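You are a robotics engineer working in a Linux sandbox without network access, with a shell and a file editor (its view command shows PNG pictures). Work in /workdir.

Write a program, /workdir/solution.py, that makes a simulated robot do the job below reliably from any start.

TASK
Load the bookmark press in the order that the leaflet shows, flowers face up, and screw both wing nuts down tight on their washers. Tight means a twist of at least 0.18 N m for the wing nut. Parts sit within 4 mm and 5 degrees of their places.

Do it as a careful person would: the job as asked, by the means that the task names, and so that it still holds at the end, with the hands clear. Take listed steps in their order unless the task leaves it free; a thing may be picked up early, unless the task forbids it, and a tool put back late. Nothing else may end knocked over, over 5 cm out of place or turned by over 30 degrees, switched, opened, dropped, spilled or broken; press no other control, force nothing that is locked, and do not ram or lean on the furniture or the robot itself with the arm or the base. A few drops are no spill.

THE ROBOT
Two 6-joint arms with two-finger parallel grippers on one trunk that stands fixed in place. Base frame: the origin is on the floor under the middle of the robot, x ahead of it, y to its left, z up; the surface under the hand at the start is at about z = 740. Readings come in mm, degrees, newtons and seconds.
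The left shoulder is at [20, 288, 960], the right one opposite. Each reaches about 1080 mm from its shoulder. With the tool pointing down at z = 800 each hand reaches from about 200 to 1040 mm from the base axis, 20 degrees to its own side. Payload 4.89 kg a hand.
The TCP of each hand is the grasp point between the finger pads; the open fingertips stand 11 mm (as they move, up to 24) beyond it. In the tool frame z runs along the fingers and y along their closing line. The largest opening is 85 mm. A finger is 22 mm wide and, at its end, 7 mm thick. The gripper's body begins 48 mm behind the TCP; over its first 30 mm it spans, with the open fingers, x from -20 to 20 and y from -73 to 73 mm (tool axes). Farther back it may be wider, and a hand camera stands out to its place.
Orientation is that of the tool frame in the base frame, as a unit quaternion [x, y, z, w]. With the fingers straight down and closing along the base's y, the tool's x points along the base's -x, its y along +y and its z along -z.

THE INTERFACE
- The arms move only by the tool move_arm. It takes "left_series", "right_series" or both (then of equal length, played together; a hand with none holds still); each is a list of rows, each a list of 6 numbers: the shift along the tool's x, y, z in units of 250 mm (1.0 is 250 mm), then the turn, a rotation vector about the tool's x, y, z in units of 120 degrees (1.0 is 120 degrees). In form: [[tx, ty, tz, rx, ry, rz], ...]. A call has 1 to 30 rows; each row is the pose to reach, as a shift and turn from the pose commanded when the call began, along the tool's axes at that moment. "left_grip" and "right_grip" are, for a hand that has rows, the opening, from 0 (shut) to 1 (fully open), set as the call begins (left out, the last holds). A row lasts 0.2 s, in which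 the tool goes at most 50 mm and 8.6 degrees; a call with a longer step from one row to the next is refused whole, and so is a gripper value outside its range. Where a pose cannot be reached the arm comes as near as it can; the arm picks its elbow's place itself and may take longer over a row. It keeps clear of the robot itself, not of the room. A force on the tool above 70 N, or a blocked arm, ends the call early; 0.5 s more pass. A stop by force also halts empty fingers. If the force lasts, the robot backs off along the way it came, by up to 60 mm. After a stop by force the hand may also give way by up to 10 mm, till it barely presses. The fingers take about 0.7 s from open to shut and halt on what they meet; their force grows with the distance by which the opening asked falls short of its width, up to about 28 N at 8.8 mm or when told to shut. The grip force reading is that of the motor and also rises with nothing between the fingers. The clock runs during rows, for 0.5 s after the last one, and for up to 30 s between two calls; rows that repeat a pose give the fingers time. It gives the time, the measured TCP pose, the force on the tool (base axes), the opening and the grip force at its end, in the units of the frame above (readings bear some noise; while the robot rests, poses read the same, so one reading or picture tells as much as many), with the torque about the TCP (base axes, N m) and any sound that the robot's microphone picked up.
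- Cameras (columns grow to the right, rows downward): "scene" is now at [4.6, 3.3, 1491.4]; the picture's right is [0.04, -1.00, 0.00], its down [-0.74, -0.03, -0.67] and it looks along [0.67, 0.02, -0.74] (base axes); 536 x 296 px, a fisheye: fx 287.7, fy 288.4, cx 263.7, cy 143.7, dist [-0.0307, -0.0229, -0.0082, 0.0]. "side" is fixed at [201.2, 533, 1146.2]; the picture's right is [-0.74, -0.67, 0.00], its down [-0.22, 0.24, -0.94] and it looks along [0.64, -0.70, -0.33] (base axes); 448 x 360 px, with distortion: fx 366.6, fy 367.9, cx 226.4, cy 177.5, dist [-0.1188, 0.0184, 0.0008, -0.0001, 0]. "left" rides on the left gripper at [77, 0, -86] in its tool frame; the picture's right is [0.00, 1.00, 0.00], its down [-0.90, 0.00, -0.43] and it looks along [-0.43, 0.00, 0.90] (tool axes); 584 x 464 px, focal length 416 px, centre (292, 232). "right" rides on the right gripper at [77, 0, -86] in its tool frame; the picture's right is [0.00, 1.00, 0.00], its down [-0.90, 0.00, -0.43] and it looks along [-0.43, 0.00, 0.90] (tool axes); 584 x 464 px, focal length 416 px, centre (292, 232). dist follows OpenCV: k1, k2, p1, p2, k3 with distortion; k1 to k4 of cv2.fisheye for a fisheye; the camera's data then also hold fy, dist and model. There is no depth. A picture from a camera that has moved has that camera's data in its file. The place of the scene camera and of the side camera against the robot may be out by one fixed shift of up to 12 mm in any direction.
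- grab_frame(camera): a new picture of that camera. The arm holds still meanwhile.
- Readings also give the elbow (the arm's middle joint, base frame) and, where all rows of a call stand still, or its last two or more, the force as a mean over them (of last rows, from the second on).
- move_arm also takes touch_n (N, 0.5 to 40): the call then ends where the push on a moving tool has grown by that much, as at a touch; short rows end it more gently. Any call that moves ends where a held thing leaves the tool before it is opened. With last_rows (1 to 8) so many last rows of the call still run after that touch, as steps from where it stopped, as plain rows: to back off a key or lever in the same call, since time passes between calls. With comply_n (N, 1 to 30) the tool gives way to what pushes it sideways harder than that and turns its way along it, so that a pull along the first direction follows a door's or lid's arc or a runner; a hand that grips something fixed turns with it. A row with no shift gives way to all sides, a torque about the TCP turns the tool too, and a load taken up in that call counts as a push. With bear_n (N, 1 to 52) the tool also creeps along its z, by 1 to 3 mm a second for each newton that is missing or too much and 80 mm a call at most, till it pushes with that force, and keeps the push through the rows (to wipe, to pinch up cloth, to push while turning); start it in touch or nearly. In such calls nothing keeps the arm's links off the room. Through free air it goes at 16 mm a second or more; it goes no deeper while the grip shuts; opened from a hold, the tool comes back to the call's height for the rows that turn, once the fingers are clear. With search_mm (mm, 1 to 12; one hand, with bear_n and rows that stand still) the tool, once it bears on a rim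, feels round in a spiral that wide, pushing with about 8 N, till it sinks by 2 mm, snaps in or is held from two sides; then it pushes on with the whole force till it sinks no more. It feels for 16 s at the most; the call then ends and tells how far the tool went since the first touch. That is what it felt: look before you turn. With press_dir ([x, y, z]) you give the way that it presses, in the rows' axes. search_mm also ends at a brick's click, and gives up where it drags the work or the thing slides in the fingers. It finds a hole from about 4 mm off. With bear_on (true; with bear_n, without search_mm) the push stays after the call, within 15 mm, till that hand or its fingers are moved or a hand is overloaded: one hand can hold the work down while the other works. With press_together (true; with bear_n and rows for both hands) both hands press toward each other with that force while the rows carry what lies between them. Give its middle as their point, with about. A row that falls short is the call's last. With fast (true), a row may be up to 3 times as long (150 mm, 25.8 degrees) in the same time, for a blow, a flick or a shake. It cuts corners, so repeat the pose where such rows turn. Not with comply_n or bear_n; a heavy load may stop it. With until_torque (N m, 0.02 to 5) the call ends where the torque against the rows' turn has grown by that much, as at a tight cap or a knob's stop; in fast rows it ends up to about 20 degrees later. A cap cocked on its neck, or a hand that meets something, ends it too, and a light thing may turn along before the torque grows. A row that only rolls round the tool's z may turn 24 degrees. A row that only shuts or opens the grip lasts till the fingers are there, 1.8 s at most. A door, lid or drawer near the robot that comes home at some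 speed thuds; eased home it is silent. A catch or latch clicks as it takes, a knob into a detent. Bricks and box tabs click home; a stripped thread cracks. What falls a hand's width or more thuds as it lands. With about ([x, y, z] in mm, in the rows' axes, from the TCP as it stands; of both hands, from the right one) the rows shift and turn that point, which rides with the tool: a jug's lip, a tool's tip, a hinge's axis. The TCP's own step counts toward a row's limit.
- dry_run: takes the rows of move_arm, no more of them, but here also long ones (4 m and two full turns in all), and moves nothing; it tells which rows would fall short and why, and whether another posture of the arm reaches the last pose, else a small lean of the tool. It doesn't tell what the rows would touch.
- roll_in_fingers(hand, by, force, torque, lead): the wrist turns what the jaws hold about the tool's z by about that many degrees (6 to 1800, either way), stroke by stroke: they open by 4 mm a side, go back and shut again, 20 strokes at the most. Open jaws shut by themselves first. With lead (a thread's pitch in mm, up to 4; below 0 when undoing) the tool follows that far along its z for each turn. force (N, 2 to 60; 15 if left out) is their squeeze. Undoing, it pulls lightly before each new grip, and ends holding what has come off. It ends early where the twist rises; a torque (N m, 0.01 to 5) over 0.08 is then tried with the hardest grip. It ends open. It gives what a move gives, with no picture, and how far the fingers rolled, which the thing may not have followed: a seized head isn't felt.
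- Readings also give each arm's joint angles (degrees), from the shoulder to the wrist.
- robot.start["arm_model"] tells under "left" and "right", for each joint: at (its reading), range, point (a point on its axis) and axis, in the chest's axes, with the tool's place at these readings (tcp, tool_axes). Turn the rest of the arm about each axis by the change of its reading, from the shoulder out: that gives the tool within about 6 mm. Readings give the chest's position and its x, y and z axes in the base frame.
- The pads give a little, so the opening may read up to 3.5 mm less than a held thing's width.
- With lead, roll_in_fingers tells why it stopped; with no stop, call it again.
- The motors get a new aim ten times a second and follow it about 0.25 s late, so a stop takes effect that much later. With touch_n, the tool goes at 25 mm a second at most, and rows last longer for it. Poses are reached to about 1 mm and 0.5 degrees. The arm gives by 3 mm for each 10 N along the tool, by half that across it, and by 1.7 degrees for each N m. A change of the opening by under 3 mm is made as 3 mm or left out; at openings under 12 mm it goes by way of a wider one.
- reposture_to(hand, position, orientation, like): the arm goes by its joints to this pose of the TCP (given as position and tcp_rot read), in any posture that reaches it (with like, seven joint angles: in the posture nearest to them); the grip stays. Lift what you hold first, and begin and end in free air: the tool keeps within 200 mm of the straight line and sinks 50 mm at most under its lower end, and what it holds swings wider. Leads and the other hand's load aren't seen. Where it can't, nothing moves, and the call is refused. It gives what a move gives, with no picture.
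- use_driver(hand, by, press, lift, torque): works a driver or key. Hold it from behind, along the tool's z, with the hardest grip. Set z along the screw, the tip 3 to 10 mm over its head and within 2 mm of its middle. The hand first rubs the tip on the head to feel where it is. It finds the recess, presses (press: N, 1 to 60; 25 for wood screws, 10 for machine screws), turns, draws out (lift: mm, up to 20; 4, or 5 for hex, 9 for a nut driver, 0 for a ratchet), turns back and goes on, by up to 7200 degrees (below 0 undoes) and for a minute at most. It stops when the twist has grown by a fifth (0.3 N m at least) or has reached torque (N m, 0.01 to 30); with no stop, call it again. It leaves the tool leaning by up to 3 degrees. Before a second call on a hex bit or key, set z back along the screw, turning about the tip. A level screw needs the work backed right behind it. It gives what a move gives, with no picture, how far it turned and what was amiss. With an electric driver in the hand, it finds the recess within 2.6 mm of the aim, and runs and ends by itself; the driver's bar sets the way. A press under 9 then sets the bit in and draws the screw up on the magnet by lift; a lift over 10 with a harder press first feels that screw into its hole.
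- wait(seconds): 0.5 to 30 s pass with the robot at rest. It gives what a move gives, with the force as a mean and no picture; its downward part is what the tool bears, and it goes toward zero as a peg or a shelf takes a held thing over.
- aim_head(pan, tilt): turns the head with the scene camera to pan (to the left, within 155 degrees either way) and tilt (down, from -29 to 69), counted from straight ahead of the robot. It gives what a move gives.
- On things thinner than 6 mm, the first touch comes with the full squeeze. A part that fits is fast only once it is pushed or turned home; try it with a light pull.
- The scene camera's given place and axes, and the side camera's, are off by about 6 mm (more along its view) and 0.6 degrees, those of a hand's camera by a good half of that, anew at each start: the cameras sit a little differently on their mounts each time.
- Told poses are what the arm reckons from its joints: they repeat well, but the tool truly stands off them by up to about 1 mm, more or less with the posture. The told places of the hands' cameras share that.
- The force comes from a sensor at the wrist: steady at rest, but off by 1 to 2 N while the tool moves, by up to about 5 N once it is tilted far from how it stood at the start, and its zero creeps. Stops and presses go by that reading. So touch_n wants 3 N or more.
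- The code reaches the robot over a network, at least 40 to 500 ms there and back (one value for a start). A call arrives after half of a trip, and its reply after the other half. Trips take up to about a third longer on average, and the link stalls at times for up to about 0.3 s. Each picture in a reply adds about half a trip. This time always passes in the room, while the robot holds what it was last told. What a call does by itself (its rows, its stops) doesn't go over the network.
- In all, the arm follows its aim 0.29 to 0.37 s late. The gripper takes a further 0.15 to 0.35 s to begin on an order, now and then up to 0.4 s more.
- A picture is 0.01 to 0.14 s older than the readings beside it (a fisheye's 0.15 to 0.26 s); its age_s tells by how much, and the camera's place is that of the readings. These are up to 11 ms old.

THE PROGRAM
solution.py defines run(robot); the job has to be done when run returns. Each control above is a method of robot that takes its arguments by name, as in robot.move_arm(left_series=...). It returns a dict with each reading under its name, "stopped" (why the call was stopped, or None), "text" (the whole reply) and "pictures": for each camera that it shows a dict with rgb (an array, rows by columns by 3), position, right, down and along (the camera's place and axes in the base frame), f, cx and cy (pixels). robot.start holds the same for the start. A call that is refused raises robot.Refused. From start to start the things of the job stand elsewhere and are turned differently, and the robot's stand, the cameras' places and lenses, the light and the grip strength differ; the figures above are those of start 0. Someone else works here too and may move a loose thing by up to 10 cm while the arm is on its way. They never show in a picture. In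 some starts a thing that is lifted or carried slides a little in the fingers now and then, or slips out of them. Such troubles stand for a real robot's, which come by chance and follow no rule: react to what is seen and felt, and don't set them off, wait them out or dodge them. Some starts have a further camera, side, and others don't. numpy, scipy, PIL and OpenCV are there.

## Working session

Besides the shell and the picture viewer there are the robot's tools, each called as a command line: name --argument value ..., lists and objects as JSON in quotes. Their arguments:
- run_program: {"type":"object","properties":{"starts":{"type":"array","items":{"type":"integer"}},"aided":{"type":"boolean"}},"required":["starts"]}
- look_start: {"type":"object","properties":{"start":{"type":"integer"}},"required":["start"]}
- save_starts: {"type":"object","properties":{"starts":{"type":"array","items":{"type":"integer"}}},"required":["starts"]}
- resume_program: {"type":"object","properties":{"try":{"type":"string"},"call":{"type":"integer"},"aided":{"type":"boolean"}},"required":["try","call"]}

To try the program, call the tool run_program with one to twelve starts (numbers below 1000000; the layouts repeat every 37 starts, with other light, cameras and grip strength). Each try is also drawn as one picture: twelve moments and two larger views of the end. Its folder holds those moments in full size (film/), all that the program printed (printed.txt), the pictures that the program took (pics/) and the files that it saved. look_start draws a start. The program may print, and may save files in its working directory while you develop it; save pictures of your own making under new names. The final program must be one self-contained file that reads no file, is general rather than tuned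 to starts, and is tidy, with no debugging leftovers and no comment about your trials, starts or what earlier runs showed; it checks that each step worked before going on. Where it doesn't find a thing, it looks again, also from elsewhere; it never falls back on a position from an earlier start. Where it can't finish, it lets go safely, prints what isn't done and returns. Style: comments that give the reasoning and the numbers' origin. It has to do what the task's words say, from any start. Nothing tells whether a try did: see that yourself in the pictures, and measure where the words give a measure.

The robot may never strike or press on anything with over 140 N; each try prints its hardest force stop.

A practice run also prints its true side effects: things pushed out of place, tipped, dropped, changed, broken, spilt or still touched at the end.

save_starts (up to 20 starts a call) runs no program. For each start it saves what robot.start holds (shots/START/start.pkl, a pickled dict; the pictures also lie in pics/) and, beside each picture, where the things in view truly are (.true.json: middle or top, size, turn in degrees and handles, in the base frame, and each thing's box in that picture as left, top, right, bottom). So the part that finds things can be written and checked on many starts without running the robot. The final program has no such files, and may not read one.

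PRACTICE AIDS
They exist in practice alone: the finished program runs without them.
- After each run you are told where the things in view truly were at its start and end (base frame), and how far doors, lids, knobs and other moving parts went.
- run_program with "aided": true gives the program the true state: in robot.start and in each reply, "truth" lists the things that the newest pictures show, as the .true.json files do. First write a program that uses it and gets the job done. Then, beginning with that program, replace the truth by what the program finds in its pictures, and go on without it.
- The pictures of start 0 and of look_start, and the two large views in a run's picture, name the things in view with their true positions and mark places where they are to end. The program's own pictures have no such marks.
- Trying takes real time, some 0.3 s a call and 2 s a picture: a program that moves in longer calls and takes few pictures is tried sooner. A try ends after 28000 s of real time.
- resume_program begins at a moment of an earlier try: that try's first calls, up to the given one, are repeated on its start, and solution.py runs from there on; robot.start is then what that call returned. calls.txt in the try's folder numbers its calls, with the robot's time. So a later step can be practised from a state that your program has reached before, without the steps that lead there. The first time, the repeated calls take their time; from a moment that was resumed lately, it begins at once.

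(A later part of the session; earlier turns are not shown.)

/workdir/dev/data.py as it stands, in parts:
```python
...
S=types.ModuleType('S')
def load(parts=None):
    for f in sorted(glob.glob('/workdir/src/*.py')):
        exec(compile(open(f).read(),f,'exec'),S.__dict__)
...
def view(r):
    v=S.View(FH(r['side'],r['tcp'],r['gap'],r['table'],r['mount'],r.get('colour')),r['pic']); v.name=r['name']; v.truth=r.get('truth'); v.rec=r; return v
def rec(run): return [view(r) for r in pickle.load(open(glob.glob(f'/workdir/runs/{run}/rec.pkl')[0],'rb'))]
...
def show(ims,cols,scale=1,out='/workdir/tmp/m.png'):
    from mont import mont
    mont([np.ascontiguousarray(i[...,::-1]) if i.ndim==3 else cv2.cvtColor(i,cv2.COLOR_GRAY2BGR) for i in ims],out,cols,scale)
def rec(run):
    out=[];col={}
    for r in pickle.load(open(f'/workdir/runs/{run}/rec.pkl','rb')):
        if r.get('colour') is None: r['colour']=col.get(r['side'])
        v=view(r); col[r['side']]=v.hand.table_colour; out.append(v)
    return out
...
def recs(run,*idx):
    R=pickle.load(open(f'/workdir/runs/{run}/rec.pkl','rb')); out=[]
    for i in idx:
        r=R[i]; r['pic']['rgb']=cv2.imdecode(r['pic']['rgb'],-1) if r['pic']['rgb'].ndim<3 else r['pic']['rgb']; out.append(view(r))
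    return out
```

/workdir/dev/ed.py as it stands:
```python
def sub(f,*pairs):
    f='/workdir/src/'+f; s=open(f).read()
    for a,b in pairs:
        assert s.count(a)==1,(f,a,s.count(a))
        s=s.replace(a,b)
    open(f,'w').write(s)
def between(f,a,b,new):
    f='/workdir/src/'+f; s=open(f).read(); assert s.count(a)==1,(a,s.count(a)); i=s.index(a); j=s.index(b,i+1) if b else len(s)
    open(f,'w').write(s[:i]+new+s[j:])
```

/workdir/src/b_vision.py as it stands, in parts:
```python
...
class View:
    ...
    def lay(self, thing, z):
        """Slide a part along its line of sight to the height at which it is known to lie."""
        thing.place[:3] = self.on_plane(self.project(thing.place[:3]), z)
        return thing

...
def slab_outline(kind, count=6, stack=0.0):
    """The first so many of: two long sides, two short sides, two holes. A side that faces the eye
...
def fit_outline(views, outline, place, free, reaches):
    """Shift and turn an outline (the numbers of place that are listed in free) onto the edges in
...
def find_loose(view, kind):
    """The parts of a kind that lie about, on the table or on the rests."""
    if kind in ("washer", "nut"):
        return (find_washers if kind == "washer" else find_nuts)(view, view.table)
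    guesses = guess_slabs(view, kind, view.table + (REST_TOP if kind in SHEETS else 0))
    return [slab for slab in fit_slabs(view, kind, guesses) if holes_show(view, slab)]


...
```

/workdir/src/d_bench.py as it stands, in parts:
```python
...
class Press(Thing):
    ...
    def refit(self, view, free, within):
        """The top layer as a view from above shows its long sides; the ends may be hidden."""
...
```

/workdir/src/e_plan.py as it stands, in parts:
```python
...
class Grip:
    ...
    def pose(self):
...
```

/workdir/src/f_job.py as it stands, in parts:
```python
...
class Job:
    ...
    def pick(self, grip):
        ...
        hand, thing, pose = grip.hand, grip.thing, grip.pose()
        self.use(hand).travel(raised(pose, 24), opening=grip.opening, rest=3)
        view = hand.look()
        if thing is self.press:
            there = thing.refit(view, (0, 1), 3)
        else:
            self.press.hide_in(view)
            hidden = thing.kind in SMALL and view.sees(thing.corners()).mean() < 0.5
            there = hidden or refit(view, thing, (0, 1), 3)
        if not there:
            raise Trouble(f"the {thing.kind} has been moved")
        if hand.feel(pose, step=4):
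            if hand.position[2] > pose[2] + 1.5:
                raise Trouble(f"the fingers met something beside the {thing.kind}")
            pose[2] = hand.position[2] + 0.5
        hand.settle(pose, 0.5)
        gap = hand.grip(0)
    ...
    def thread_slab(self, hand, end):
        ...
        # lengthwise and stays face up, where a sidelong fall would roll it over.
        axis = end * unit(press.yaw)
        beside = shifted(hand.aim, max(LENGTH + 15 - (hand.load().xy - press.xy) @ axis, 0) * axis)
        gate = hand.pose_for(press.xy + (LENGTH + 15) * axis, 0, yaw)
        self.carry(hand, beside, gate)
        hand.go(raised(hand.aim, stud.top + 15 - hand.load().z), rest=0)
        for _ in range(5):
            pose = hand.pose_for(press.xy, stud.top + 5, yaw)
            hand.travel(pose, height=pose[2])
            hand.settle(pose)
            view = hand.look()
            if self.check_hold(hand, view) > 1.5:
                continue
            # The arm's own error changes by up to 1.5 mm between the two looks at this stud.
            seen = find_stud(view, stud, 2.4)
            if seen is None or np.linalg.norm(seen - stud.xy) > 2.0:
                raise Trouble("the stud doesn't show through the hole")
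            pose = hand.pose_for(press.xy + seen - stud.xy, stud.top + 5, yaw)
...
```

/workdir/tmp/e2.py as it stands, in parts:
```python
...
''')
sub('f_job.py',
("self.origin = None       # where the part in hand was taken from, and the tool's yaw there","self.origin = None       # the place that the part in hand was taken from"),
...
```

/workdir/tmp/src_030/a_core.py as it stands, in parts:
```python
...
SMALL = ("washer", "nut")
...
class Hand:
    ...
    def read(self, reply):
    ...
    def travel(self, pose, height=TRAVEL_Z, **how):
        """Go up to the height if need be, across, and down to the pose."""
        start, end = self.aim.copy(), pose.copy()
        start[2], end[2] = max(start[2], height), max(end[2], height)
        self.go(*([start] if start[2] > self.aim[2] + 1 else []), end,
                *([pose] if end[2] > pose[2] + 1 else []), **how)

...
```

View /workdir/runs/032_start134/film.png

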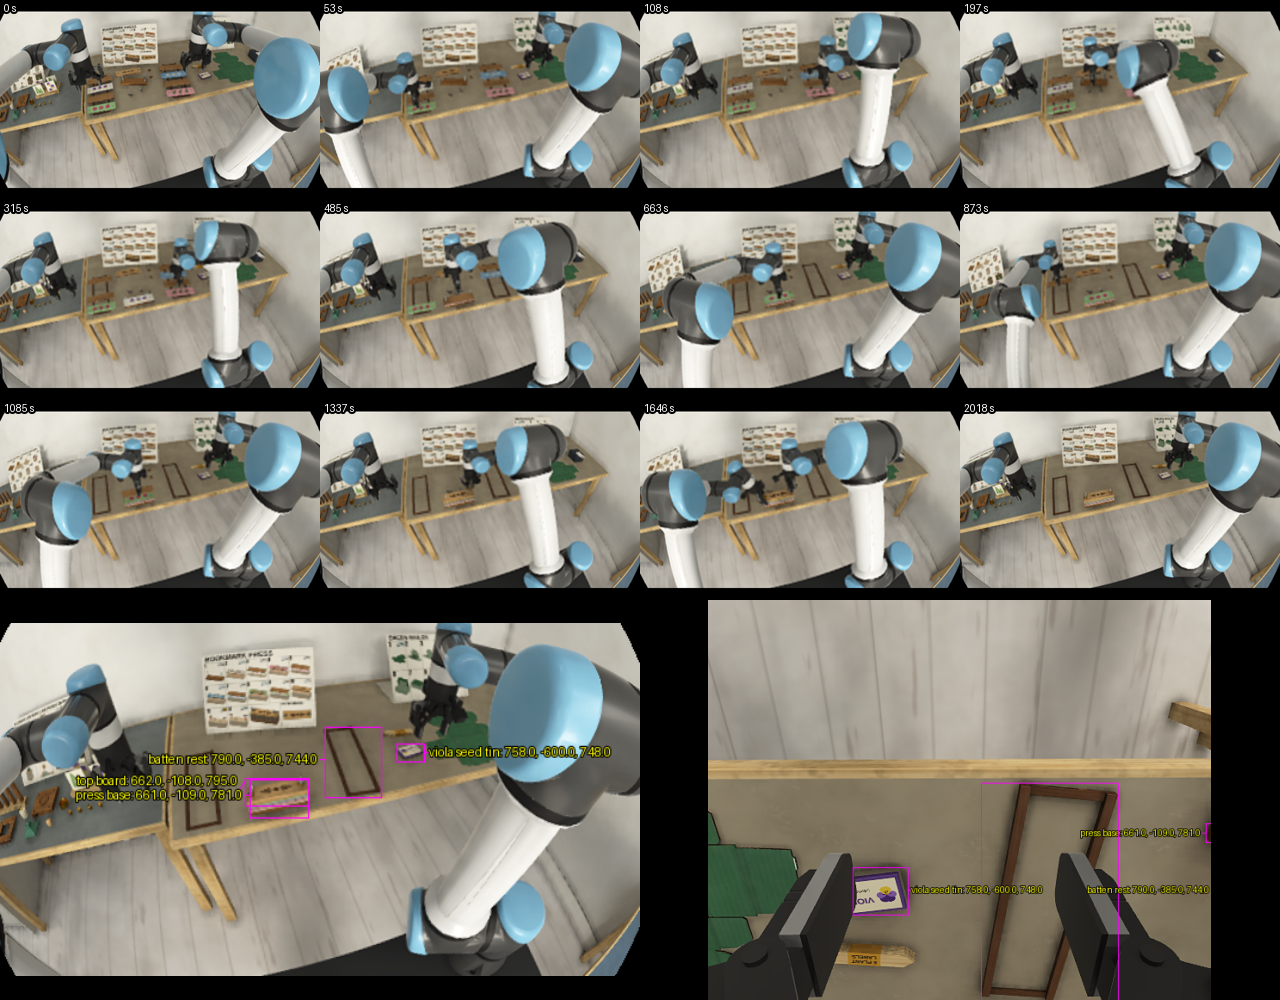

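```bash
cd /workdir; sed -n '/^#338 /,/STEP 3[5-9]/p' runs/032_start136/log.txt | grep -E ">>|retrieve" | cut -c1-200 | head -20; echo; grep -n -B14 -A2 "STEP.*look over" runs/032_start136/log.txt | sed -n 5,24p | cut -c1-220; echo; grep -n -B9 "STEP.*look over" runs/032_start134/log.txt | tail -22 | cut -c1-200; echo; grep -A12 -m1 ">> fallen" runs/032_start135/log.txt | cut -c1-220;  grep ">> fallen" runs/032_start135/log.txt; cd dev; python -c "
from data import *
vs=recs('032_start136',68,69,70,71)
show([v.rgb for v in vs],2,0.9)
"
```

```text
#338 travel<retrieve<survey move_arm {'left_series': '14 rows to [-37.0, -44.2, -0.1, -0.0, 0.0, -80.0]', 'left_grip': 1.0}
#339 retrieve<survey grab_frame {'camera': 'left'}
   >> view 71
   >> fallen [ 661.07 -154.92  822.76    3.36    0.25  -89.94] [0.94] [ 661.18 -154.96  821.21    0.02    0.04  -89.93]
#340 travel<retrieve_slab<retrieve move_arm {'left_series': '22 rows to [-44.2, -0.9, 88.1, -0.0, -0.0, 159.9]', 'left_grip': 0.78}
#341 feel<retrieve_slab<retrieve move_arm {'left_series': '11 rows to [0.1, -0.0, 32.7, -0.0, -0.0, 0.1]', 'touch_n': 3.5}
#342 grip<retrieve_slab<retrieve move_arm {'left_series': '6 rows to [0.1, -0.1, -0.2, -0.0, -0.0, -0.1]', 'left_grip': 0.0}
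   >> view 72
   >> view 73
   >> view 74
   >> view 75
   >> view 76
   >> view 77
   >> view 78
   >> view 79
   >> stock [ 660.36 -163.89  740.2     0.      0.     90.62] card [('green', 672, 55), ('card', 927, 55), ('board', 920, -188), ('washer', 717, -166), ('washer', 733, -211), ('nut', 749, -133), ('nut
   >> STEP 364 put on layer 7 (green)

496-   >> view 43
497-   >> refit card 1.5 [0.12 0.21 0.05 0.   0.18 0.08] [0.7  0.7  0.   0.   0.15 1.  ] [0.97 1.   0.8 ]
498-   >> stud [-0.02  0.16] [1.   0.55] 1.14
499-   >> stud [ 0.67 -2.04] [0.5 0.4] 0.81
500-   >> stud [ 1.93 -2.18] [0.25 0.45] 0.79
501-   >> stud [ 2.52 -0.94] [0.29 0.4 ] 0.76
502-#215 settle<thread_slab<load_layer move_arm {'left_series': '4 rows to [0.1, -0.1, -0.0, 0.0, -0.1, 0.0]'}
503-   t=454.4 p=[ 660.4 -164.4  844.2  -89.9    0.2    0. ] F=[0.3, 0.4, -0.7] T=[-0.02, 0.04, 0.01] gap=54.0 
504-#216 feel<thread_slab<load_layer move_arm {'left_series': '9 rows to [0.1, -0.0, 12.9, 0.0, -0.0, -0.0]', 'touch_n': 3.5}
505-   t=455.9 p=[ 660.2 -164.3  837.6  -89.9    0.2    0. ] F=[0.2, 0.2, -0.7] T=[-0.01, 0.02, 0.01] gap=42.9 NOTE ['stopped in row 4 (left hand): the held thing left the tool; the commanded pose is now the measured one
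506-#217 thread_slab<load_layer grab_frame {'camera': 'left'}
507-   >> view 44
508-   >> refit card 1.5 [ 0.42 -0.06 -1.78  0.   -0.54  0.2 ] [0.55 0.57 0.   0.   0.25 1.  ] [0.17 0.08 0.15]
509-   >> refit card 7 [-0.64  0.08  2.14  0.    2.71  0.5 ] [0.55 0.55 0.   0.   0.5  1.  ] [0.12 0.33 0.4  0.15]
510:   >> STEP 217 look over the table
511-#218 grip<let_go<survey move_arm {'left_series': '6 rows to [0.0, 0.0, 0.0, 0.0, 0.0, 0.0]', 'left_grip': 0.0}
512-   t=458.8 p=[ 660.2 -164.3  837.6  -89.9    0.2    0. ] F=[-0.1, -0.1, -0.4] T=[0.02, -0.02, 0.02] gap=0.0 
--
764-#324 reach<carry<thread_slab move_arm {'left_series': '3 rows to [-0.0, 0.0, -32.4, 0.0, 0.0, 0.0]'}
765-   t=669.1 p=[673.   55.2 799.7 -90.8  -0.   -0.2] F=[0.4, 0.2, -0.5] T=[-0.02, 0.02, 0.0] gap=54.0 

--
1206-   t=1135.5 p=[ 897.7 -110.5  878.8   89.     0.     0.2] F=[-1.4, -0.2, 1.0] T=[0.05, -0.2, 0.02] gap=84.9 
1207-#508 look_at<load_layer grab_frame {'camera': 'right'}
1208-   >> view 112
1209-#509 travel<pick<load_layer move_arm {'right_series': '9 rows to [-16.4, 0.3, 90.1, 0.0, 0.0, 0.1]', 'right_grip': 0.78}
1210-   t=1139.2 p=[897.8 -94.4 788.7  89.    0.    0.2] F=[0.2, -0.1, 0.9] T=[0.03, 0.01, 0.03] gap=66.0 
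1211-#510 pick<load_layer grab_frame {'camera': 'right'}
1212-   >> view 113
1213-   >> refit board 1.5 [0.15 0.23 0.   0.   0.   0.  ] [1. 1. 0. 1. 1. 1.] [0.   1.   1.   0.15 0.8 ]
1214-   >> refit board 3 [0.87 0.24 0.   0.   0.   0.  ] [1. 1. 0. 1. 1. 1.] [1.   0.   1.   0.25 0.75]
1215:   >> STEP 510 look over the table
--
1269-   t=1192.2 p=[ 897.5 -109.7  879.4   88.5   -0.2    0. ] F=[-0.7, 0.1, -0.6] T=[0.0, -0.11, 0.0] gap=84.9 
1270-#534 look_at<load_layer grab_frame {'camera': 'right'}
1271-   >> view 123
1272-#535 travel<pick<load_layer move_arm {'right_series': '9 rows to [-15.2, -0.4, 90.5, 0.0, -0.0, -0.1]', 'right_grip': 0.78}
1273-   t=1195.9 p=[897.9 -94.4 788.9  89.1  -0.1   0.1] F=[-0.5, 0.1, 1.0] T=[0.0, -0.05, 0.02] gap=66.0 
1274-#536 pick<load_layer grab_frame {'camera': 'right'}
1275-   >> view 124
1276-   >> refit board 1.5 [-0.12  1.02  0.    0.    0.    0.  ] [1. 1. 0. 1. 1. 1.] [0.  1.  1.  0.2 0.8]
1277-   >> refit board 3 [0.58 1.06 0.   0.   0.   0.  ] [1. 1. 0. 1. 1. 1.] [1.   0.   1.   0.1  0.85]
1278:   >> STEP 536 look over the table

   >> fallen [ 757.63 -274.87  749.59    4.08   -4.55  -99.77] [0.94] [ 757.59 -274.82  748.71    1.44   -4.85  -99.79]
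#215 travel<retrieve_slab<retrieve move_arm {'right_series': '5 rows to [-73.7, 9.3, 87.9, 1.9, 4.7, -10.3]', 'right_grip': 0.78}
   t=411.7 p=[ 759.4 -244.5  871.    80.4    0.7   -5.1] F=[0.0, -0.5, -0.9] T=[0.05, -0.02, 0.0] gap=66.3 
#216 feel<retrieve_slab<retrieve move_arm {'right_series': '29 rows to [-0.1, -0.0, 107.5, -0.0, -0.0, 0.0]', 'touch_n': 3.5}
   t=418.0 p=[ 760.9 -253.3  767.5   80.3    0.5   -5.1] F=[0.3, 0.2, 0.4] T=[-0.01, 0.06, -0.01] gap=66.3 NOTE ["stopped in row 29 (right hand): the force on the tool changed by as much as was asked; the commanded pose 
#217 grip<retrieve_slab<retrieve move_arm {'right_series': '6 rows to [0.0, 0.0, -0.4, 0.0, 0.0, 0.0]', 'right_grip': 0.0}
   t=421.0 p=[ 760.4 -252.6  773.6   80.6    0.7   -4.9] F=[-4.0, 2.7, 12.5] T=[-0.02, 0.17, 0.02] gap=0.0 
   >> STEP 217 look over the table
#218 grip<let_go<survey move_arm {'right_series': '6 rows to [0.0, 0.0, 0.0, 0.0, 0.0, 0.0]', 'right_grip': 0.16}
   t=423.8 p=[ 760.7 -252.7  774.1   80.4    0.6   -4.9] F=[0.0, -0.6, 2.6] T=[0.03, 0.04, 0.0] gap=14.0 
#219 let_go<survey move_arm {'right_series': '9 rows to [8.1, -2.5, -96.9, 0.0, 0.0, 0.0]'}
   t=426.3 p=[ 761.  -253.3  865.    80.4    0.6   -5. ] F=[-0.1, -0.3, 0.4] T=[0.03, -0.02, -0.02] gap=14.0 
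#220 travel<retrieve<survey move_arm {'right_series': '24 rows to [-7.6, 22.0, -95.5, -6.7, -0.1, 145.3]', 'right_grip': 1.0}
   >> fallen [ 757.63 -274.87  749.59    4.08   -4.55  -99.77] [0.94] [ 757.59 -274.82  748.71    1.44   -4.85  -99.79]
   >> fallen [ 741.09 -278.74  749.55    3.7    -4.71 -108.24] [0.94] [ 740.99 -278.79  748.7     2.23   -4.49 -108.19]
```

View /workdir/tmp/m.png

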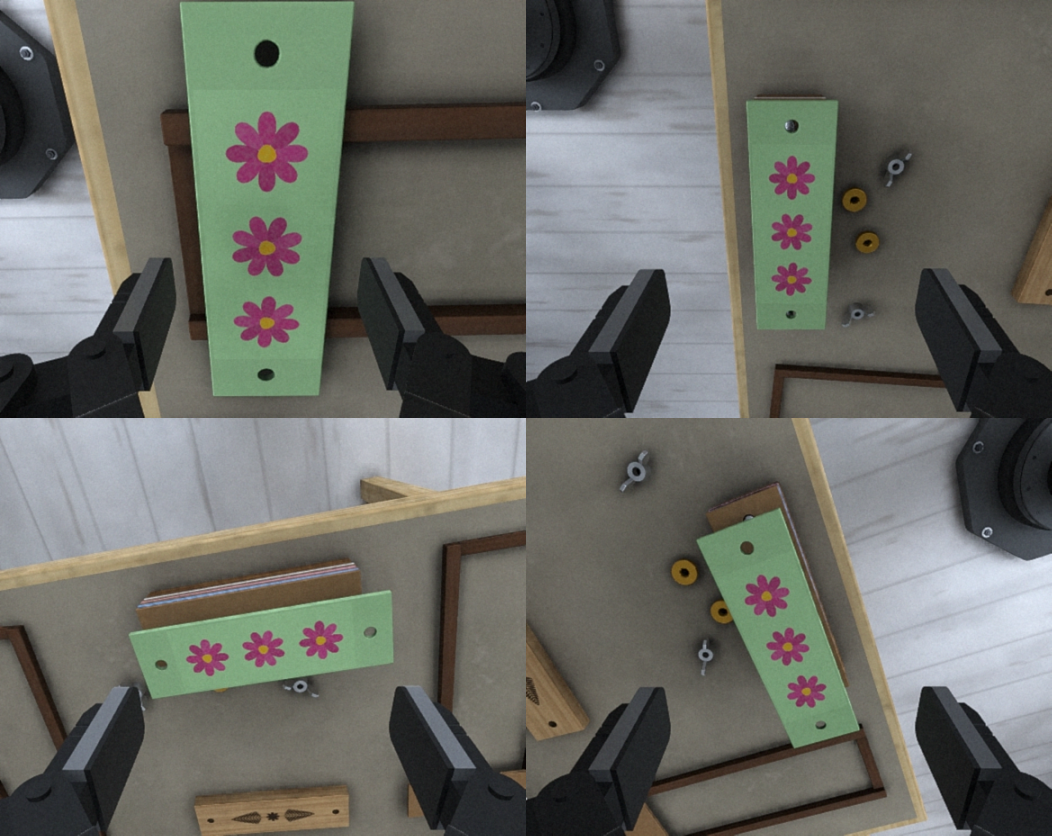

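```bash
cd /workdir; grep -B1 ">> fallen" runs/032_start135/log.txt | grep view; cd dev; python - <<'E'
from data import *
import re
L=open('../runs/032_start135/log.txt').read()
ii=[int(x) for x in re.findall(r'view (\d+)\n   >> fallen',L)]
vs=recs('032_start135',ii[0]-1,ii[0],ii[1]-1,ii[1])+recs('032_start134',112,113)
show([v.rgb for v in vs],3,0.9)
st=pickle.loads([v for k,v in sorted(pickle.load(open('../runs/032_start135/states.pkl','rb')).items()) if k<=215][-1]); print([(k,p[:3]) for k,p,q in st['loose'] if k in S.SMALL], st['rests'])
E
```

```text
   >> view 50
   >> view 53
[('washer', array([765.01,  27.64, 739.5 ])), ('washer', array([ 696.95, -184.44,  740.1 ])), ('nut', array([706.8 ,  -1.57, 739.5 ])), ('nut', array([ 692.94, -139.74,  740.1 ]))] [('rest', array([842.51, 155.3 , 739.5 ,   0.  ,   0.  , -88.96])), ('rest', array([ 689.09, -346.84,  739.5 ,    0.  ,    0.  ,  -89.45])), ('rest', array([ 858.87, -342.02,  739.5 ,    0.  ,    0.  ,  -87.48])), ('rest', array([672.56, 155.17, 739.5 ,   0.  ,   0.  , -90.98])), ('rest', array([ 943.45, -339.71,  739.5 ,    0.  ,    0.  ,  -89.52])), ('rest', array([ 774.61, -344.36,  739.5 ,    0.  ,    0.  ,  -87.48])), ('rest', array([927.79, 155.41, 739.5 ,   0.  ,   0.  , -91.04])), ('rest', array([757.83, 155.28, 739.5 ,   0.  ,   0.  , -88.99]))]
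```

View /workdir/tmp/m.png

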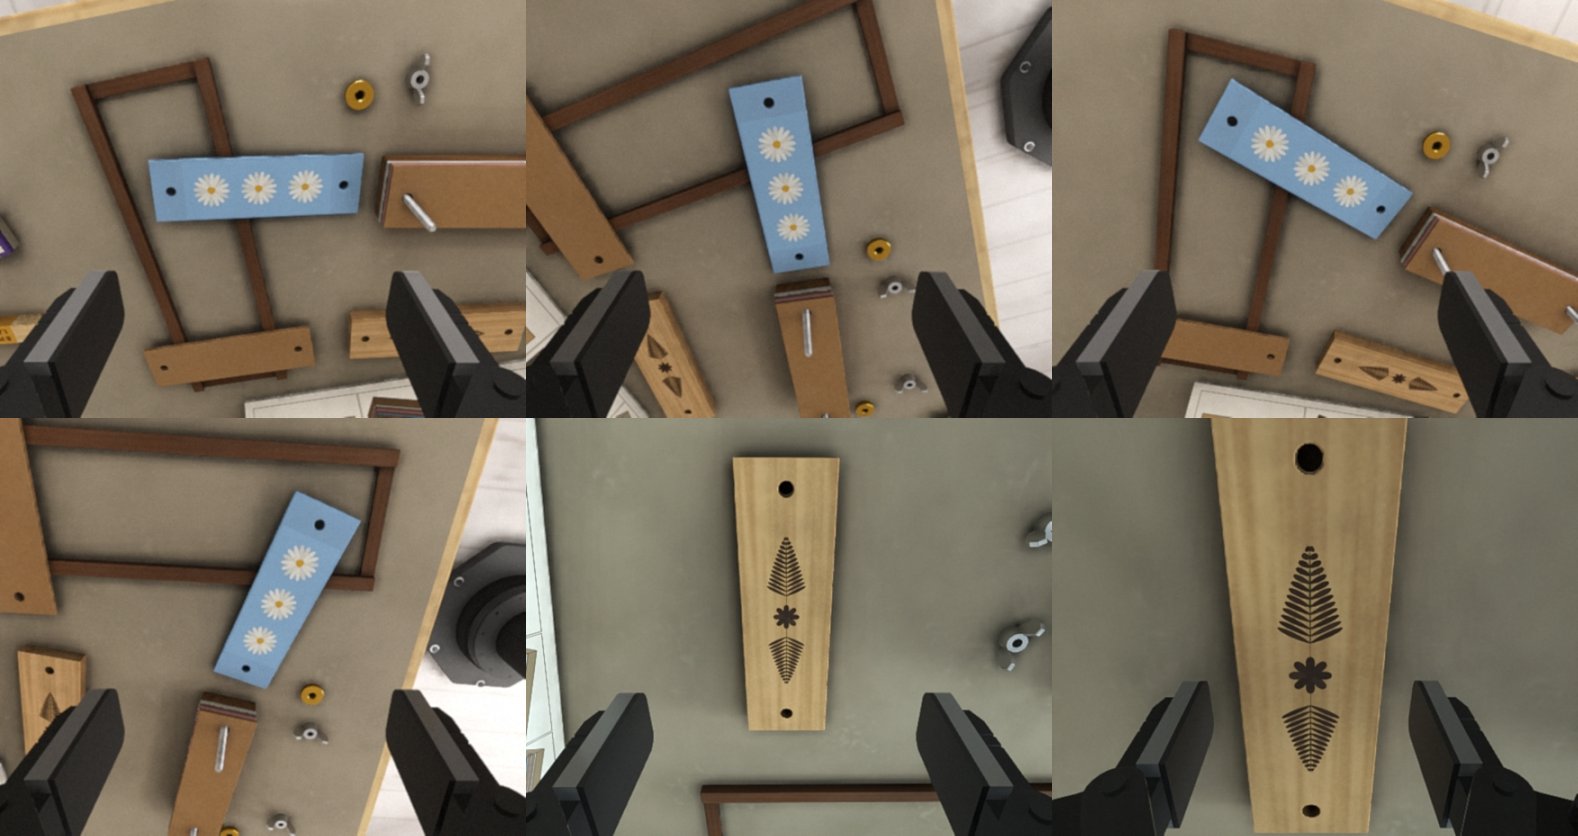

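```bash
cd /workdir/dev; cat > t_pick.py <<'E'
from data import *
import re
S.debug=lambda *a: None
for run in sys.argv[1:]:
    R=pickle.load(open(f'/workdir/runs/{run}/rec.pkl','rb'))
    def V(i):
        r=R[i]
        if r['pic']['rgb'].ndim<3: r['pic']['rgb']=cv2.imdecode(r['pic']['rgb'],-1)
        return view(r)
    for i,r in enumerate(R):
        if r['name']!='pick' or R[i-1]['name']!='look_at': continue
        v0,v=V(i-1),V(i)
        c=[t for k in ('board',) for t in S.find_loose(v0,k) if np.linalg.norm(t.xy-r['tcp'][:2])<10]
        if not c: continue
        t=v0.lay(c[0],v0.table)
        per=v.focal/np.linalg.norm(t.place[:3]-v.position); out=[]
        for free in ((0,1),(0,1,5),(0,1,2,5)):
            p,seen,found=S.fit_outline(v,S.slab_outline(t.kind),t.place,free,(1.5*per,1.5*per/2.5+1,3,2))
            out.append(f"{(p-t.place)[[0,1,2,5]]} {found[seen>.25].mean():.2f}")
        print(run,i,t.kind,*out)
E
python t_pick.py 032_start134 032_start123 032_start124 032_start125 032_start126 032_start127 & python t_pick.py 032_start128 032_start130 032_start131 032_start132 032_start135 032_start136; wait
```

```text
032_start128 87 board [0.46 0.26 0.   0.  ] 0.90 [0.46 0.27 0.   0.02] 0.91 [0.4  0.1  0.43 0.01] 0.96
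032_start130 79 board [-0.41 -0.16  0.    0.  ] 0.99 [-0.41 -0.16  0.    0.  ] 0.99 [-0.42 -0.19  0.39 -0.  ] 0.86
032_start131 83 board [ 0.13 -0.25  0.    0.  ] 0.96 [ 0.13 -0.25  0.    0.  ] 0.98 [ 0.1  -0.57  0.43  0.02] 0.87
032_start132 79 board [-0.01 -0.23  0.    0.  ] 0.92 [-0.01 -0.2   0.    0.01] 0.93 [-0.01 -0.23  0.    0.01] 0.91
032_start135 86 board [ 0.15 -0.26  0.    0.  ] 0.82 [ 0.14 -0.26  0.    0.02] 0.80 [ 0.02 -0.71  0.73 -0.  ] 0.85
032_start136 94 board [-0.26 -0.23  0.    0.  ] 0.91 [-0.27 -0.23  0.    0.01] 0.92 [-0.3  -0.62  0.63  0.01] 0.88
032_start134 113 board [0.15 0.23 0.   0.  ] 0.59 [ 0.2   0.26  0.   -0.13] 0.62 [ 0.46 -1.89  1.69  0.01] 0.85
032_start134 124 board [-0.12  1.02  0.    0.  ] 0.60 [-0.06  1.08  0.   -0.18] 0.63 [ 0.2  -1.02  1.65 -0.02] 0.84
032_start134 135 board [ 0.57 -0.09  0.    0.  ] 0.65 [ 0.4  -0.1   0.   -0.01] 0.65 [ 0.42 -1.53  1.49  0.02] 0.84
032_start123 83 board [-0.46 -0.56  0.    0.  ] 0.99 [-0.45 -0.56  0.   -0.02] 1.00 [-0.45 -0.58  0.22 -0.02] 0.98
032_start124 69 board [-0.15 -0.22  0.    0.  ] 1.00 [-0.15 -0.22  0.   -0.  ] 0.98 [-0.13 -0.29  0.15 -0.01] 0.99
032_start125 65 board [ 0.06 -0.06  0.    0.  ] 0.96 [ 0.07 -0.06  0.    0.  ] 0.97 [ 0.08 -0.05  0.41  0.02] 0.82
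032_start126 71 board [-0.14 -0.04  0.    0.  ] 0.92 [-0.16 -0.04  0.    0.04] 0.91 [-0.22 -0.02  0.92 -0.02] 0.84
032_start127 66 board [0.02 0.07 0.   0.  ] 0.89 [ 0.02  0.07  0.   -0.05] 0.93 [ 0.03  0.06  0.46 -0.04] 0.79
```

```bash
cd /workdir; cat > tmp/e5.py <<'E'
import sys; sys.path.insert(0,'/workdir/dev')
from ed import *
sub('f_job.py',("there = hidden or refit(view, thing, (0, 1), 3)","there = hidden or refit(view, thing, (0, 1) if thing.kind in SMALL else (0, 1, 2), 3)"),
('''            hand.travel(pose, height=pose[2])
''','''            # Fingers that lose their load shut and so grow longer: they cross the studs higher up.
            hand.travel(pose, height=pose[2] + 6)
'''))
E
python tmp/e5.py; grep -n "STEP" runs/032_start124/log.txt | tail -8; sed -n '/STEP.*put on a wing nut/,/STEP.*tighten/p' runs/032_start124/log.txt | head -60 | cut -c1-190; grep -B8 -A40 "STEP.*look over" runs/032_start123/log.txt | tail -50 | cut -c1-200 | head -36
```

```text
764:   >> STEP 304 put on layer 9 (board)
843:   >> STEP 336 put on a washer
921:   >> STEP 369 put on a washer
991:   >> STEP 397 put on a wing nut
1061:   >> STEP 426 tighten a wing nut
1212:   >> STEP 491 put on a wing nut
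1297:   >> STEP 529 tighten a wing nut
1447:   >> STEP 594 None
   >> STEP 397 put on a wing nut
#398 travel<look_at_press<fit move_arm {'right_series': '14 rows to [29.5, -59.7, -19.8, 0.0, 0.0, -65.1]', 'right_grip': 1.0}
   t=756.8 p=[ 777.8 -110.   870.9   89.7   -0.2    0.2] F=[0.0, 0.4, 0.3] T=[-0.04, 0.01, -0.02] gap=85.2 
#399 look_at_press<fit grab_frame {'camera': 'right'}
   >> view 80
   >> refit board 1.5 [ 0.25 -0.15  1.01  0.    0.    0.07] [0.98 0.98] [1.   0.98]
   >> top board (1.0145351762491828, ('board', True))
   >> stud [-0.08  0.13] [1.  0.8] 1.2
   >> stud [-0.38  0.73] [0.46 0.5 ] 0.85
   >> stud [0.88 0.22] [0.36 0.5 ] 0.76
   >> far [ 0.37 -0.38  0.    0.    0.    0.  ] [1.   1.   0.65]
   >> on stud [-1.01 -0.96 -0.93] 0.0
#400 travel<look_at<fit move_arm {'right_series': '20 rows to [74.2, 108.7, -0.0, 0.1, -0.0, 134.7]', 'right_grip': 1.0}
   t=762.1 p=[ 669.4 -184.   871.   -44.7   -0.1    0.1] F=[0.0, 0.4, 0.1] T=[-0.06, 0.01, -0.02] gap=85.2 
#401 look_at<fit grab_frame {'camera': 'right'}
   >> view 81
#402 travel<pick<fit move_arm {'right_series': '10 rows to [45.0, -0.1, 82.1, 0.0, -0.0, 0.2]', 'right_grip': 0.33}
   t=765.4 p=[ 636.9 -152.   789.2  -45.2    0.1    0.1] F=[-0.3, -0.4, 0.6] T=[0.05, -0.04, -0.01] gap=27.6 
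#403 pick<fit grab_frame {'camera': 'right'}
   >> view 82
   >> refit nut 1.5 [-0.14 -0.09  0.    0.    0.    0.  ] [1. 1. 1.] [1.   0.96 0.95]
#404 feel<pick<fit move_arm {'right_series': '9 rows to [-0.1, -0.0, 24.1, 0.0, 0.0, -0.0]', 'touch_n': 3.5}
   t=768.4 p=[ 637.2 -151.9  764.7  -45.2    0.2    0.2] F=[-0.2, -0.2, 0.4] T=[0.01, -0.04, -0.02] gap=27.6 
#405 settle<pick<fit move_arm {'right_series': '4 rows to [-0.1, -0.1, -0.1, 0.1, 0.0, -0.0]'}
   t=770.1 p=[ 637.2 -151.9  764.7  -45.2    0.1    0.1] F=[-0.1, -0.1, 0.4] T=[-0.02, -0.03, -0.02] gap=27.6 
#406 grip<pick<fit move_arm {'right_series': '6 rows to [0.0, 0.0, 0.0, 0.0, 0.0, 0.0]', 'right_grip': 0.0}
   t=772.8 p=[ 637.1 -152.5  764.5  -45.2    0.2    0.2] F=[-0.2, 0.2, 0.2] T=[-0.04, -0.03, -0.02] gap=15.6 
   >> pick right nut [ 637.14 -152.28  739.6     0.      0.    -44.99] miss [-0.04 -0.22 -0.45 -0.19  0.19  0.17] gap 15.6
#407 reach<carry<start_on_stud move_arm {'right_series': '3 rows to [-0.0, 0.1, -49.0, 0.0, 0.0, 0.0]'}
   t=774.3 p=[ 637.2 -152.2  813.4  -45.2    0.2    0.2] F=[-0.1, -0.2, -0.4] T=[0.05, -0.01, -0.01] gap=15.6 
#408 reach<carry<start_on_stud move_arm {'right_series': '13 rows to [-74.8, 44.4, 0.0, 0.1, 0.2, -91.4]'}
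   t=777.8 p=[ 721.5 -173.5  813.7   46.5   -0.3   -0.1] F=[0.0, 0.2, 0.6] T=[-0.05, 0.01, -0.02] gap=15.6 
#409 reach<carry<start_on_stud move_arm {'right_series': '2 rows to [0.1, -0.0, -10.7, 0.0, -0.1, 0.0]'}
   t=779.1 p=[ 721.4 -173.3  823.7   46.4   -0.3   -0.1] F=[-0.3, -0.1, -0.5] T=[0.0, -0.04, -0.01] gap=15.6 
#410 reach<carry<start_on_stud move_arm {'right_series': '2 rows to [-1.7, -3.4, -0.2, 0.0, -0.0, -3.9]'}
   t=780.3 p=[ 725.1 -174.8  824.6   50.2   -0.3   -0.1] F=[-0.4, 0.3, 0.1] T=[-0.05, -0.05, -0.02] gap=15.6 
#411 reach<carry<start_on_stud move_arm {'right_series': '2 rows to [0.0, 0.0, -10.3, 0.0, -0.1, -0.0]'}
   t=781.6 p=[ 725.1 -174.6  834.9   50.2   -0.3   -0.1] F=[-0.2, 0.1, -0.2] T=[-0.03, -0.05, -0.02] gap=15.6 
#412 reach<carry<start_on_stud move_arm {'right_series': '5 rows to [-11.3, -23.9, -0.0, -0.0, -0.0, -27.8]'}
   t=783.5 p=[ 751.  -181.5  834.2   77.9   -0.3   -0.2] F=[-0.7, -0.1, 0.1] T=[0.0, -0.1, -0.01] gap=15.6 
#413 reach<carry<start_on_stud move_arm {'right_series': '2 rows to [0.0, 0.2, -19.2, 0.0, -0.0, -0.0]'}
   t=784.7 p=[ 750.8 -181.5  853.8   77.9   -0.3   -0.2] F=[-0.3, -0.1, -0.3] T=[0.01, -0.06, -0.01] gap=15.6 
#414 reach<carry<start_on_stud move_arm {'right_series': '5 rows to [1.3, -30.2, -0.1, -0.0, -0.0, -31.8]'}
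   t=786.6 p=[ 779.7 -188.6  853.5  110.    -0.1   -0.1] F=[-0.5, 0.1, 0.0] T=[-0.03, -0.08, -0.02] gap=15.6 
#415 start_on_stud<fit move_arm {'right_series': '4 rows to [-0.0, -0.0, 2.0, 0.0, 0.0, 0.0]'}
   t=788.3 p=[ 779.8 -188.4  851.9  109.8   -0.2   -0. ] F=[0.1, 0.3, -0.1] T=[-0.06, 0.0, -0.01] gap=15.6 
#416 start_on_stud<fit grab_frame {'camera': 'right'}
   >> view 83
   >> refit nut 1.5 [ 0.13 -0.35  0.    0.    0.    0.06] [1.   0.67 1.  ] [1.   0.94 0.8 ]
#417 settle<start_on_stud<fit move_arm {'right_series': '4 rows to [0.2, -0.0, 3.3, -0.1, -0.0, -0.0]'}
   t=790.3 p=[ 779.6 -188.5  849.   109.8   -0.2   -0. ] F=[-0.2, 0.4, 0.4] T=[-0.07, -0.01, 0.0] gap=15.6 
#418 settle<start_on_stud<fit move_arm {'right_series': '4 rows to [0.5, -0.2, 0.5, -0.1, 0.0, -0.1]'}
   t=792.0 p=[ 780.5 -189.6  848.2  110.4   -0.1   -0.1] F=[0.1, 0.0, 0.3] T=[0.0, 0.02, -0.01] gap=15.6 
#419 settle<start_on_stud<fit move_arm {'right_series': '4 rows to [-0.7, 0.2, -0.2, -0.2, -0.1, 0.4]'}
   t=793.6 p=[ 780.3 -188.5  848.2  109.8   -0.6   -0. ] F=[0.0, 0.1, 0.1] T=[-0.03, 0.01, -0.01] gap=15.6 
#420 settle<start_on_stud<fit move_arm {'right_series': '4 rows to [0.2, 0.5, -0.2, 0.2, 0.1, -0.0]'}
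   t=795.3 p=[ 779.  -189.5  848.3  109.8   -0.1   -0.1] F=[0.0, -0.1, 0.1] T=[0.0, -0.01, -0.01] gap=15.6 
#421 settle<start_on_stud<fit move_arm {'right_series': '4 rows to [-0.2, -0.9, -0.2, -0.1, -0.1, -0.0]'}
   t=796.9 p=[ 780.4 -188.7  848.7  109.8   -0.1   -0.1] F=[-0.2, -0.1, 0.3] T=[0.0, -0.03, -0.03] gap=15.6 
#422 feel<start_on_stud<fit move_arm {'right_series': '10 rows to [0.2, 0.3, 10.7, 0.0, -0.0, -0.1]', 'touch_n': 3.5}
--
#621 reach<carry<start_on_stud move_arm {'right_series': '2 rows to [-3.0, 1.1, 0.1, -0.0, -0.0, -3.9]'}
   t=1267.0 p=[701.7 -52.3 784.1  18.8  -0.1  -0.1] F=[-0.4, 0.4, -0.3] T=[-0.07, -0.06, 0.02] gap=15.6 
#622 reach<carry<start_on_stud move_arm {'right_series': '2 rows to [0.1, -0.0, -18.9, -0.0, -0.0, -0.0]'}
   t=1268.5 p=[701.8 -52.5 803.   18.8  -0.1  -0.1] F=[-0.2, 0.2, -0.4] T=[-0.04, -0.04, 0.02] gap=15.6 
#623 reach<carry<start_on_stud move_arm {'right_series': '2 rows to [-2.9, 0.8, -0.0, -0.0, -0.0, -4.0]'}
   t=1269.8 p=[704.  -51.  802.7  23.   -0.    0.2] F=[-0.9, 0.2, -0.8] T=[-0.03, -0.12, 0.03] gap=15.6 
#624 reach<carry<start_on_stud move_arm {'right_series': '3 rows to [-0.0, 0.1, -32.6, 0.1, 0.0, 0.0]'}
   t=1271.2 p=[702.9 -50.7 835.7  23.   -0.    0.2] F=[-0.4, 0.4, -0.5] T=[-0.06, -0.07, 0.01] gap=0.0 NOTE ['stopped in row 3 (right hand): the held thing left the tool; the commanded pose is now the
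   >> STEP 624 look over the table
#625 grip<let_go<survey move_arm {'right_series': '6 rows to [0.0, 0.0, 0.0, 0.0, 0.0, 0.0]', 'right_grip': 0.0}
   t=1273.3 p=[702.9 -50.7 835.6  23.   -0.    0.2] F=[-0.4, 0.4, -0.6] T=[-0.06, -0.09, 0.01] gap=0.0 
#626 grip<let_go<survey move_arm {'right_series': '6 rows to [0.0, 0.0, 0.0, 0.0, 0.0, 0.0]', 'right_grip': 0.16}
   t=1275.8 p=[702.9 -50.7 835.6  23.   -0.    0.2] F=[-0.5, 0.3, -0.5] T=[-0.05, -0.09, 0.01] gap=14.0 
#627 let_go<survey move_arm {'right_series': '5 rows to [-0.0, 0.1, -35.3, 0.0, 0.0, 0.0]'}
   t=1277.7 p=[703.  -50.7 871.3  23.   -0.    0.2] F=[0.0, 0.2, -1.2] T=[-0.04, -0.02, 0.01] gap=14.0 
#628 travel<retrieve<survey move_arm {'right_series': '18 rows to [-17.5, 41.9, -87.5, 0.2, -0.2, 113.0]', 'right_grip': 1.0}
   t=1282.2 p=[702.8  -5.1 958.8 -90.    0.   -0.3] F=[0.0, 0.3, -0.3] T=[-0.04, -0.02, 0.03] gap=85.0 
#629 retrieve<survey grab_frame {'camera': 'right'}
   >> view 117
#630 travel<retrieve<survey move_arm {'right_series': '14 rows to [-37.3, -44.2, 0.1, -0.1, 0.1, -80.0]', 'right_grip': 1.0}
   t=1286.1 p=[658.4 -43.  959.  -10.    0.    0. ] F=[0.2, 0.6, -1.2] T=[-0.08, 0.01, 0.02] gap=85.0 
#631 retrieve<survey grab_frame {'camera': 'right'}
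   >> view 118
#632 travel<retrieve<survey move_arm {'right_series': '13 rows to [-37.1, -44.2, 0.1, 0.0, 0.0, -80.0]', 'right_grip': 1.0}
   t=1289.9 p=[687.1 -92.7 958.4  70.    0.1   0.3] F=[-0.5, 0.5, -0.3] T=[-0.09, -0.05, 0.02] gap=85.0 
#633 retrieve<survey grab_frame {'camera': 'right'}
   >> view 119
   >> fallen 0.6910935274906689 [701.98 -50.29 739.9    0.     0.    49.71]
#634 travel<pick<shift move_arm {'right_series': '17 rows to [-44.7, 0.7, 169.4, 0.1, 0.1, 65.1]', 'right_grip': 0.58}
   t=1295.6 p=[702.4 -50.1 789.1   5.    0.   -0.2] F=[-0.6, 0.4, -0.1] T=[-0.05, -0.09, 0.03] gap=49.1 
#635 pick<shift<retrieve_small grab_frame {'camera': 'right'}
   >> view 120
   >> refit nut 1.5 [ 0.28 -0.2   0.    0.    0.    0.  ] [1. 1. 1.] [1.   0.79 0.8 ]
#636 feel<pick<shift move_arm {'right_series': '8 rows to [0.1, -0.0, 24.0, -0.1, -0.0, 0.0]', 'touch_n': 3.5}
   t=1298.4 p=[702.2 -50.2 764.9   5.    0.   -0.2] F=[-0.3, 0.4, -0.4] T=[-0.06, -0.07, 0.03] gap=49.1 
```

```bash
cd /workdir; ls; ls src dev; wc -l src/*.py; cat dev/final.py
```

```text
dev
pics
runs
shots
solution.py
src
start0
tmp
dev:
cal0.py
data.py
e1.py
e2.py
e3.py
ed.py
final.py
lay.py
lib0.py
mk.sh
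mont.py
mounts.pkl
reach.py
rec.py
reg.py
studset.py
studtest.py
t1.py
t10.py
t11.py
t12.py
t13.py
t14.py
t2.py
t3.py
t4.py
t5.py
t6.py
t7.py
t8.py
t9.py
t_fall.py
t_grip.py
t_pick.py
t_studs.py
tab.py
tr.py
truth.py
x1.py
x2.py
x3.py
x4.py

src:
a_core.py
b_vision.py
c_calibrate.py
c_fallen.py
c_leaflet.py
d_bench.py
e_plan.py
f_job.py
g_run.py
   320 src/a_core.py
   545 src/b_vision.py
    45 src/c_calibrate.py
    58 src/c_fallen.py
    46 src/c_leaflet.py
   164 src/d_bench.py
   167 src/e_plan.py
   589 src/f_job.py
    25 src/g_run.py
  1959 total
# final.py -> the clean solution.py: the sources without the debug helper and its calls
import ast,glob
src=''.join(open(f).read() for f in sorted(glob.glob('/workdir/src/*.py'))); lines=src.split('\n'); drop=set()
for n in ast.walk(ast.parse(src)):
    if isinstance(n,ast.Expr) and isinstance(n.value,ast.Call) and getattr(n.value.func,'id','')=='debug': drop|=set(range(n.lineno-1,n.end_lineno))
    if isinstance(n,ast.FunctionDef) and n.name=='debug': drop|=set(range(n.lineno-1,n.end_lineno+2))
out='\n'.join(l for i,l in enumerate(lines) if i not in drop)
assert 'debug' not in out; tree=ast.parse(out)
open('/workdir/solution.py','w').write(out)
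print(len(out.split('\n')),'lines; long:',[i+1 for i,l in enumerate(out.split('\n')) if len(l)>100])
# names that are assigned or defined and never used
import re,collections
words=collections.Counter(re.findall(r'[A-Za-z_]\w*',out))
print('used once:',[n.name for n in ast.walk(tree) if isinstance(n,(ast.FunctionDef,ast.ClassDef)) and words[n.name]<2],[t.id for n in tree.body if isinstance(n,ast.Assign) for t in ast.walk(n) if isinstance(t,ast.Name) and words[t.id]<2])
for f in ast.walk(tree):
    if isinstance(f,ast.FunctionDef):
        st={n.id for n in ast.walk(f) if isinstance(n,ast.Name) and isinstance(n.ctx,ast.Store)}|{a.arg for a in f.args.args}; ld={n.id for n in ast.walk(f) if isinstance(n,ast.Name) and isinstance(n.ctx,ast.Load)}
        if un:=[x for x in st-ld if x[0]!='_']: print('unused in',f.name,un)
import builtins
defined={n.id for n in ast.walk(tree) if isinstance(n,ast.Name) and isinstance(n.ctx,ast.Store)}|{n.name for n in ast.walk(tree) if isinstance(n,(ast.FunctionDef,ast.ClassDef,ast.ExceptHandler))}|{a.arg for a in ast.walk(tree) if isinstance(a,ast.arg)}|{(a.asname or a.name) for a in ast.walk(tree) if isinstance(a,ast.alias)}|set(dir(builtins))
print('undefined:',{n.id for n in ast.walk(tree) if isinstance(n,ast.Name)}-defined)
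```

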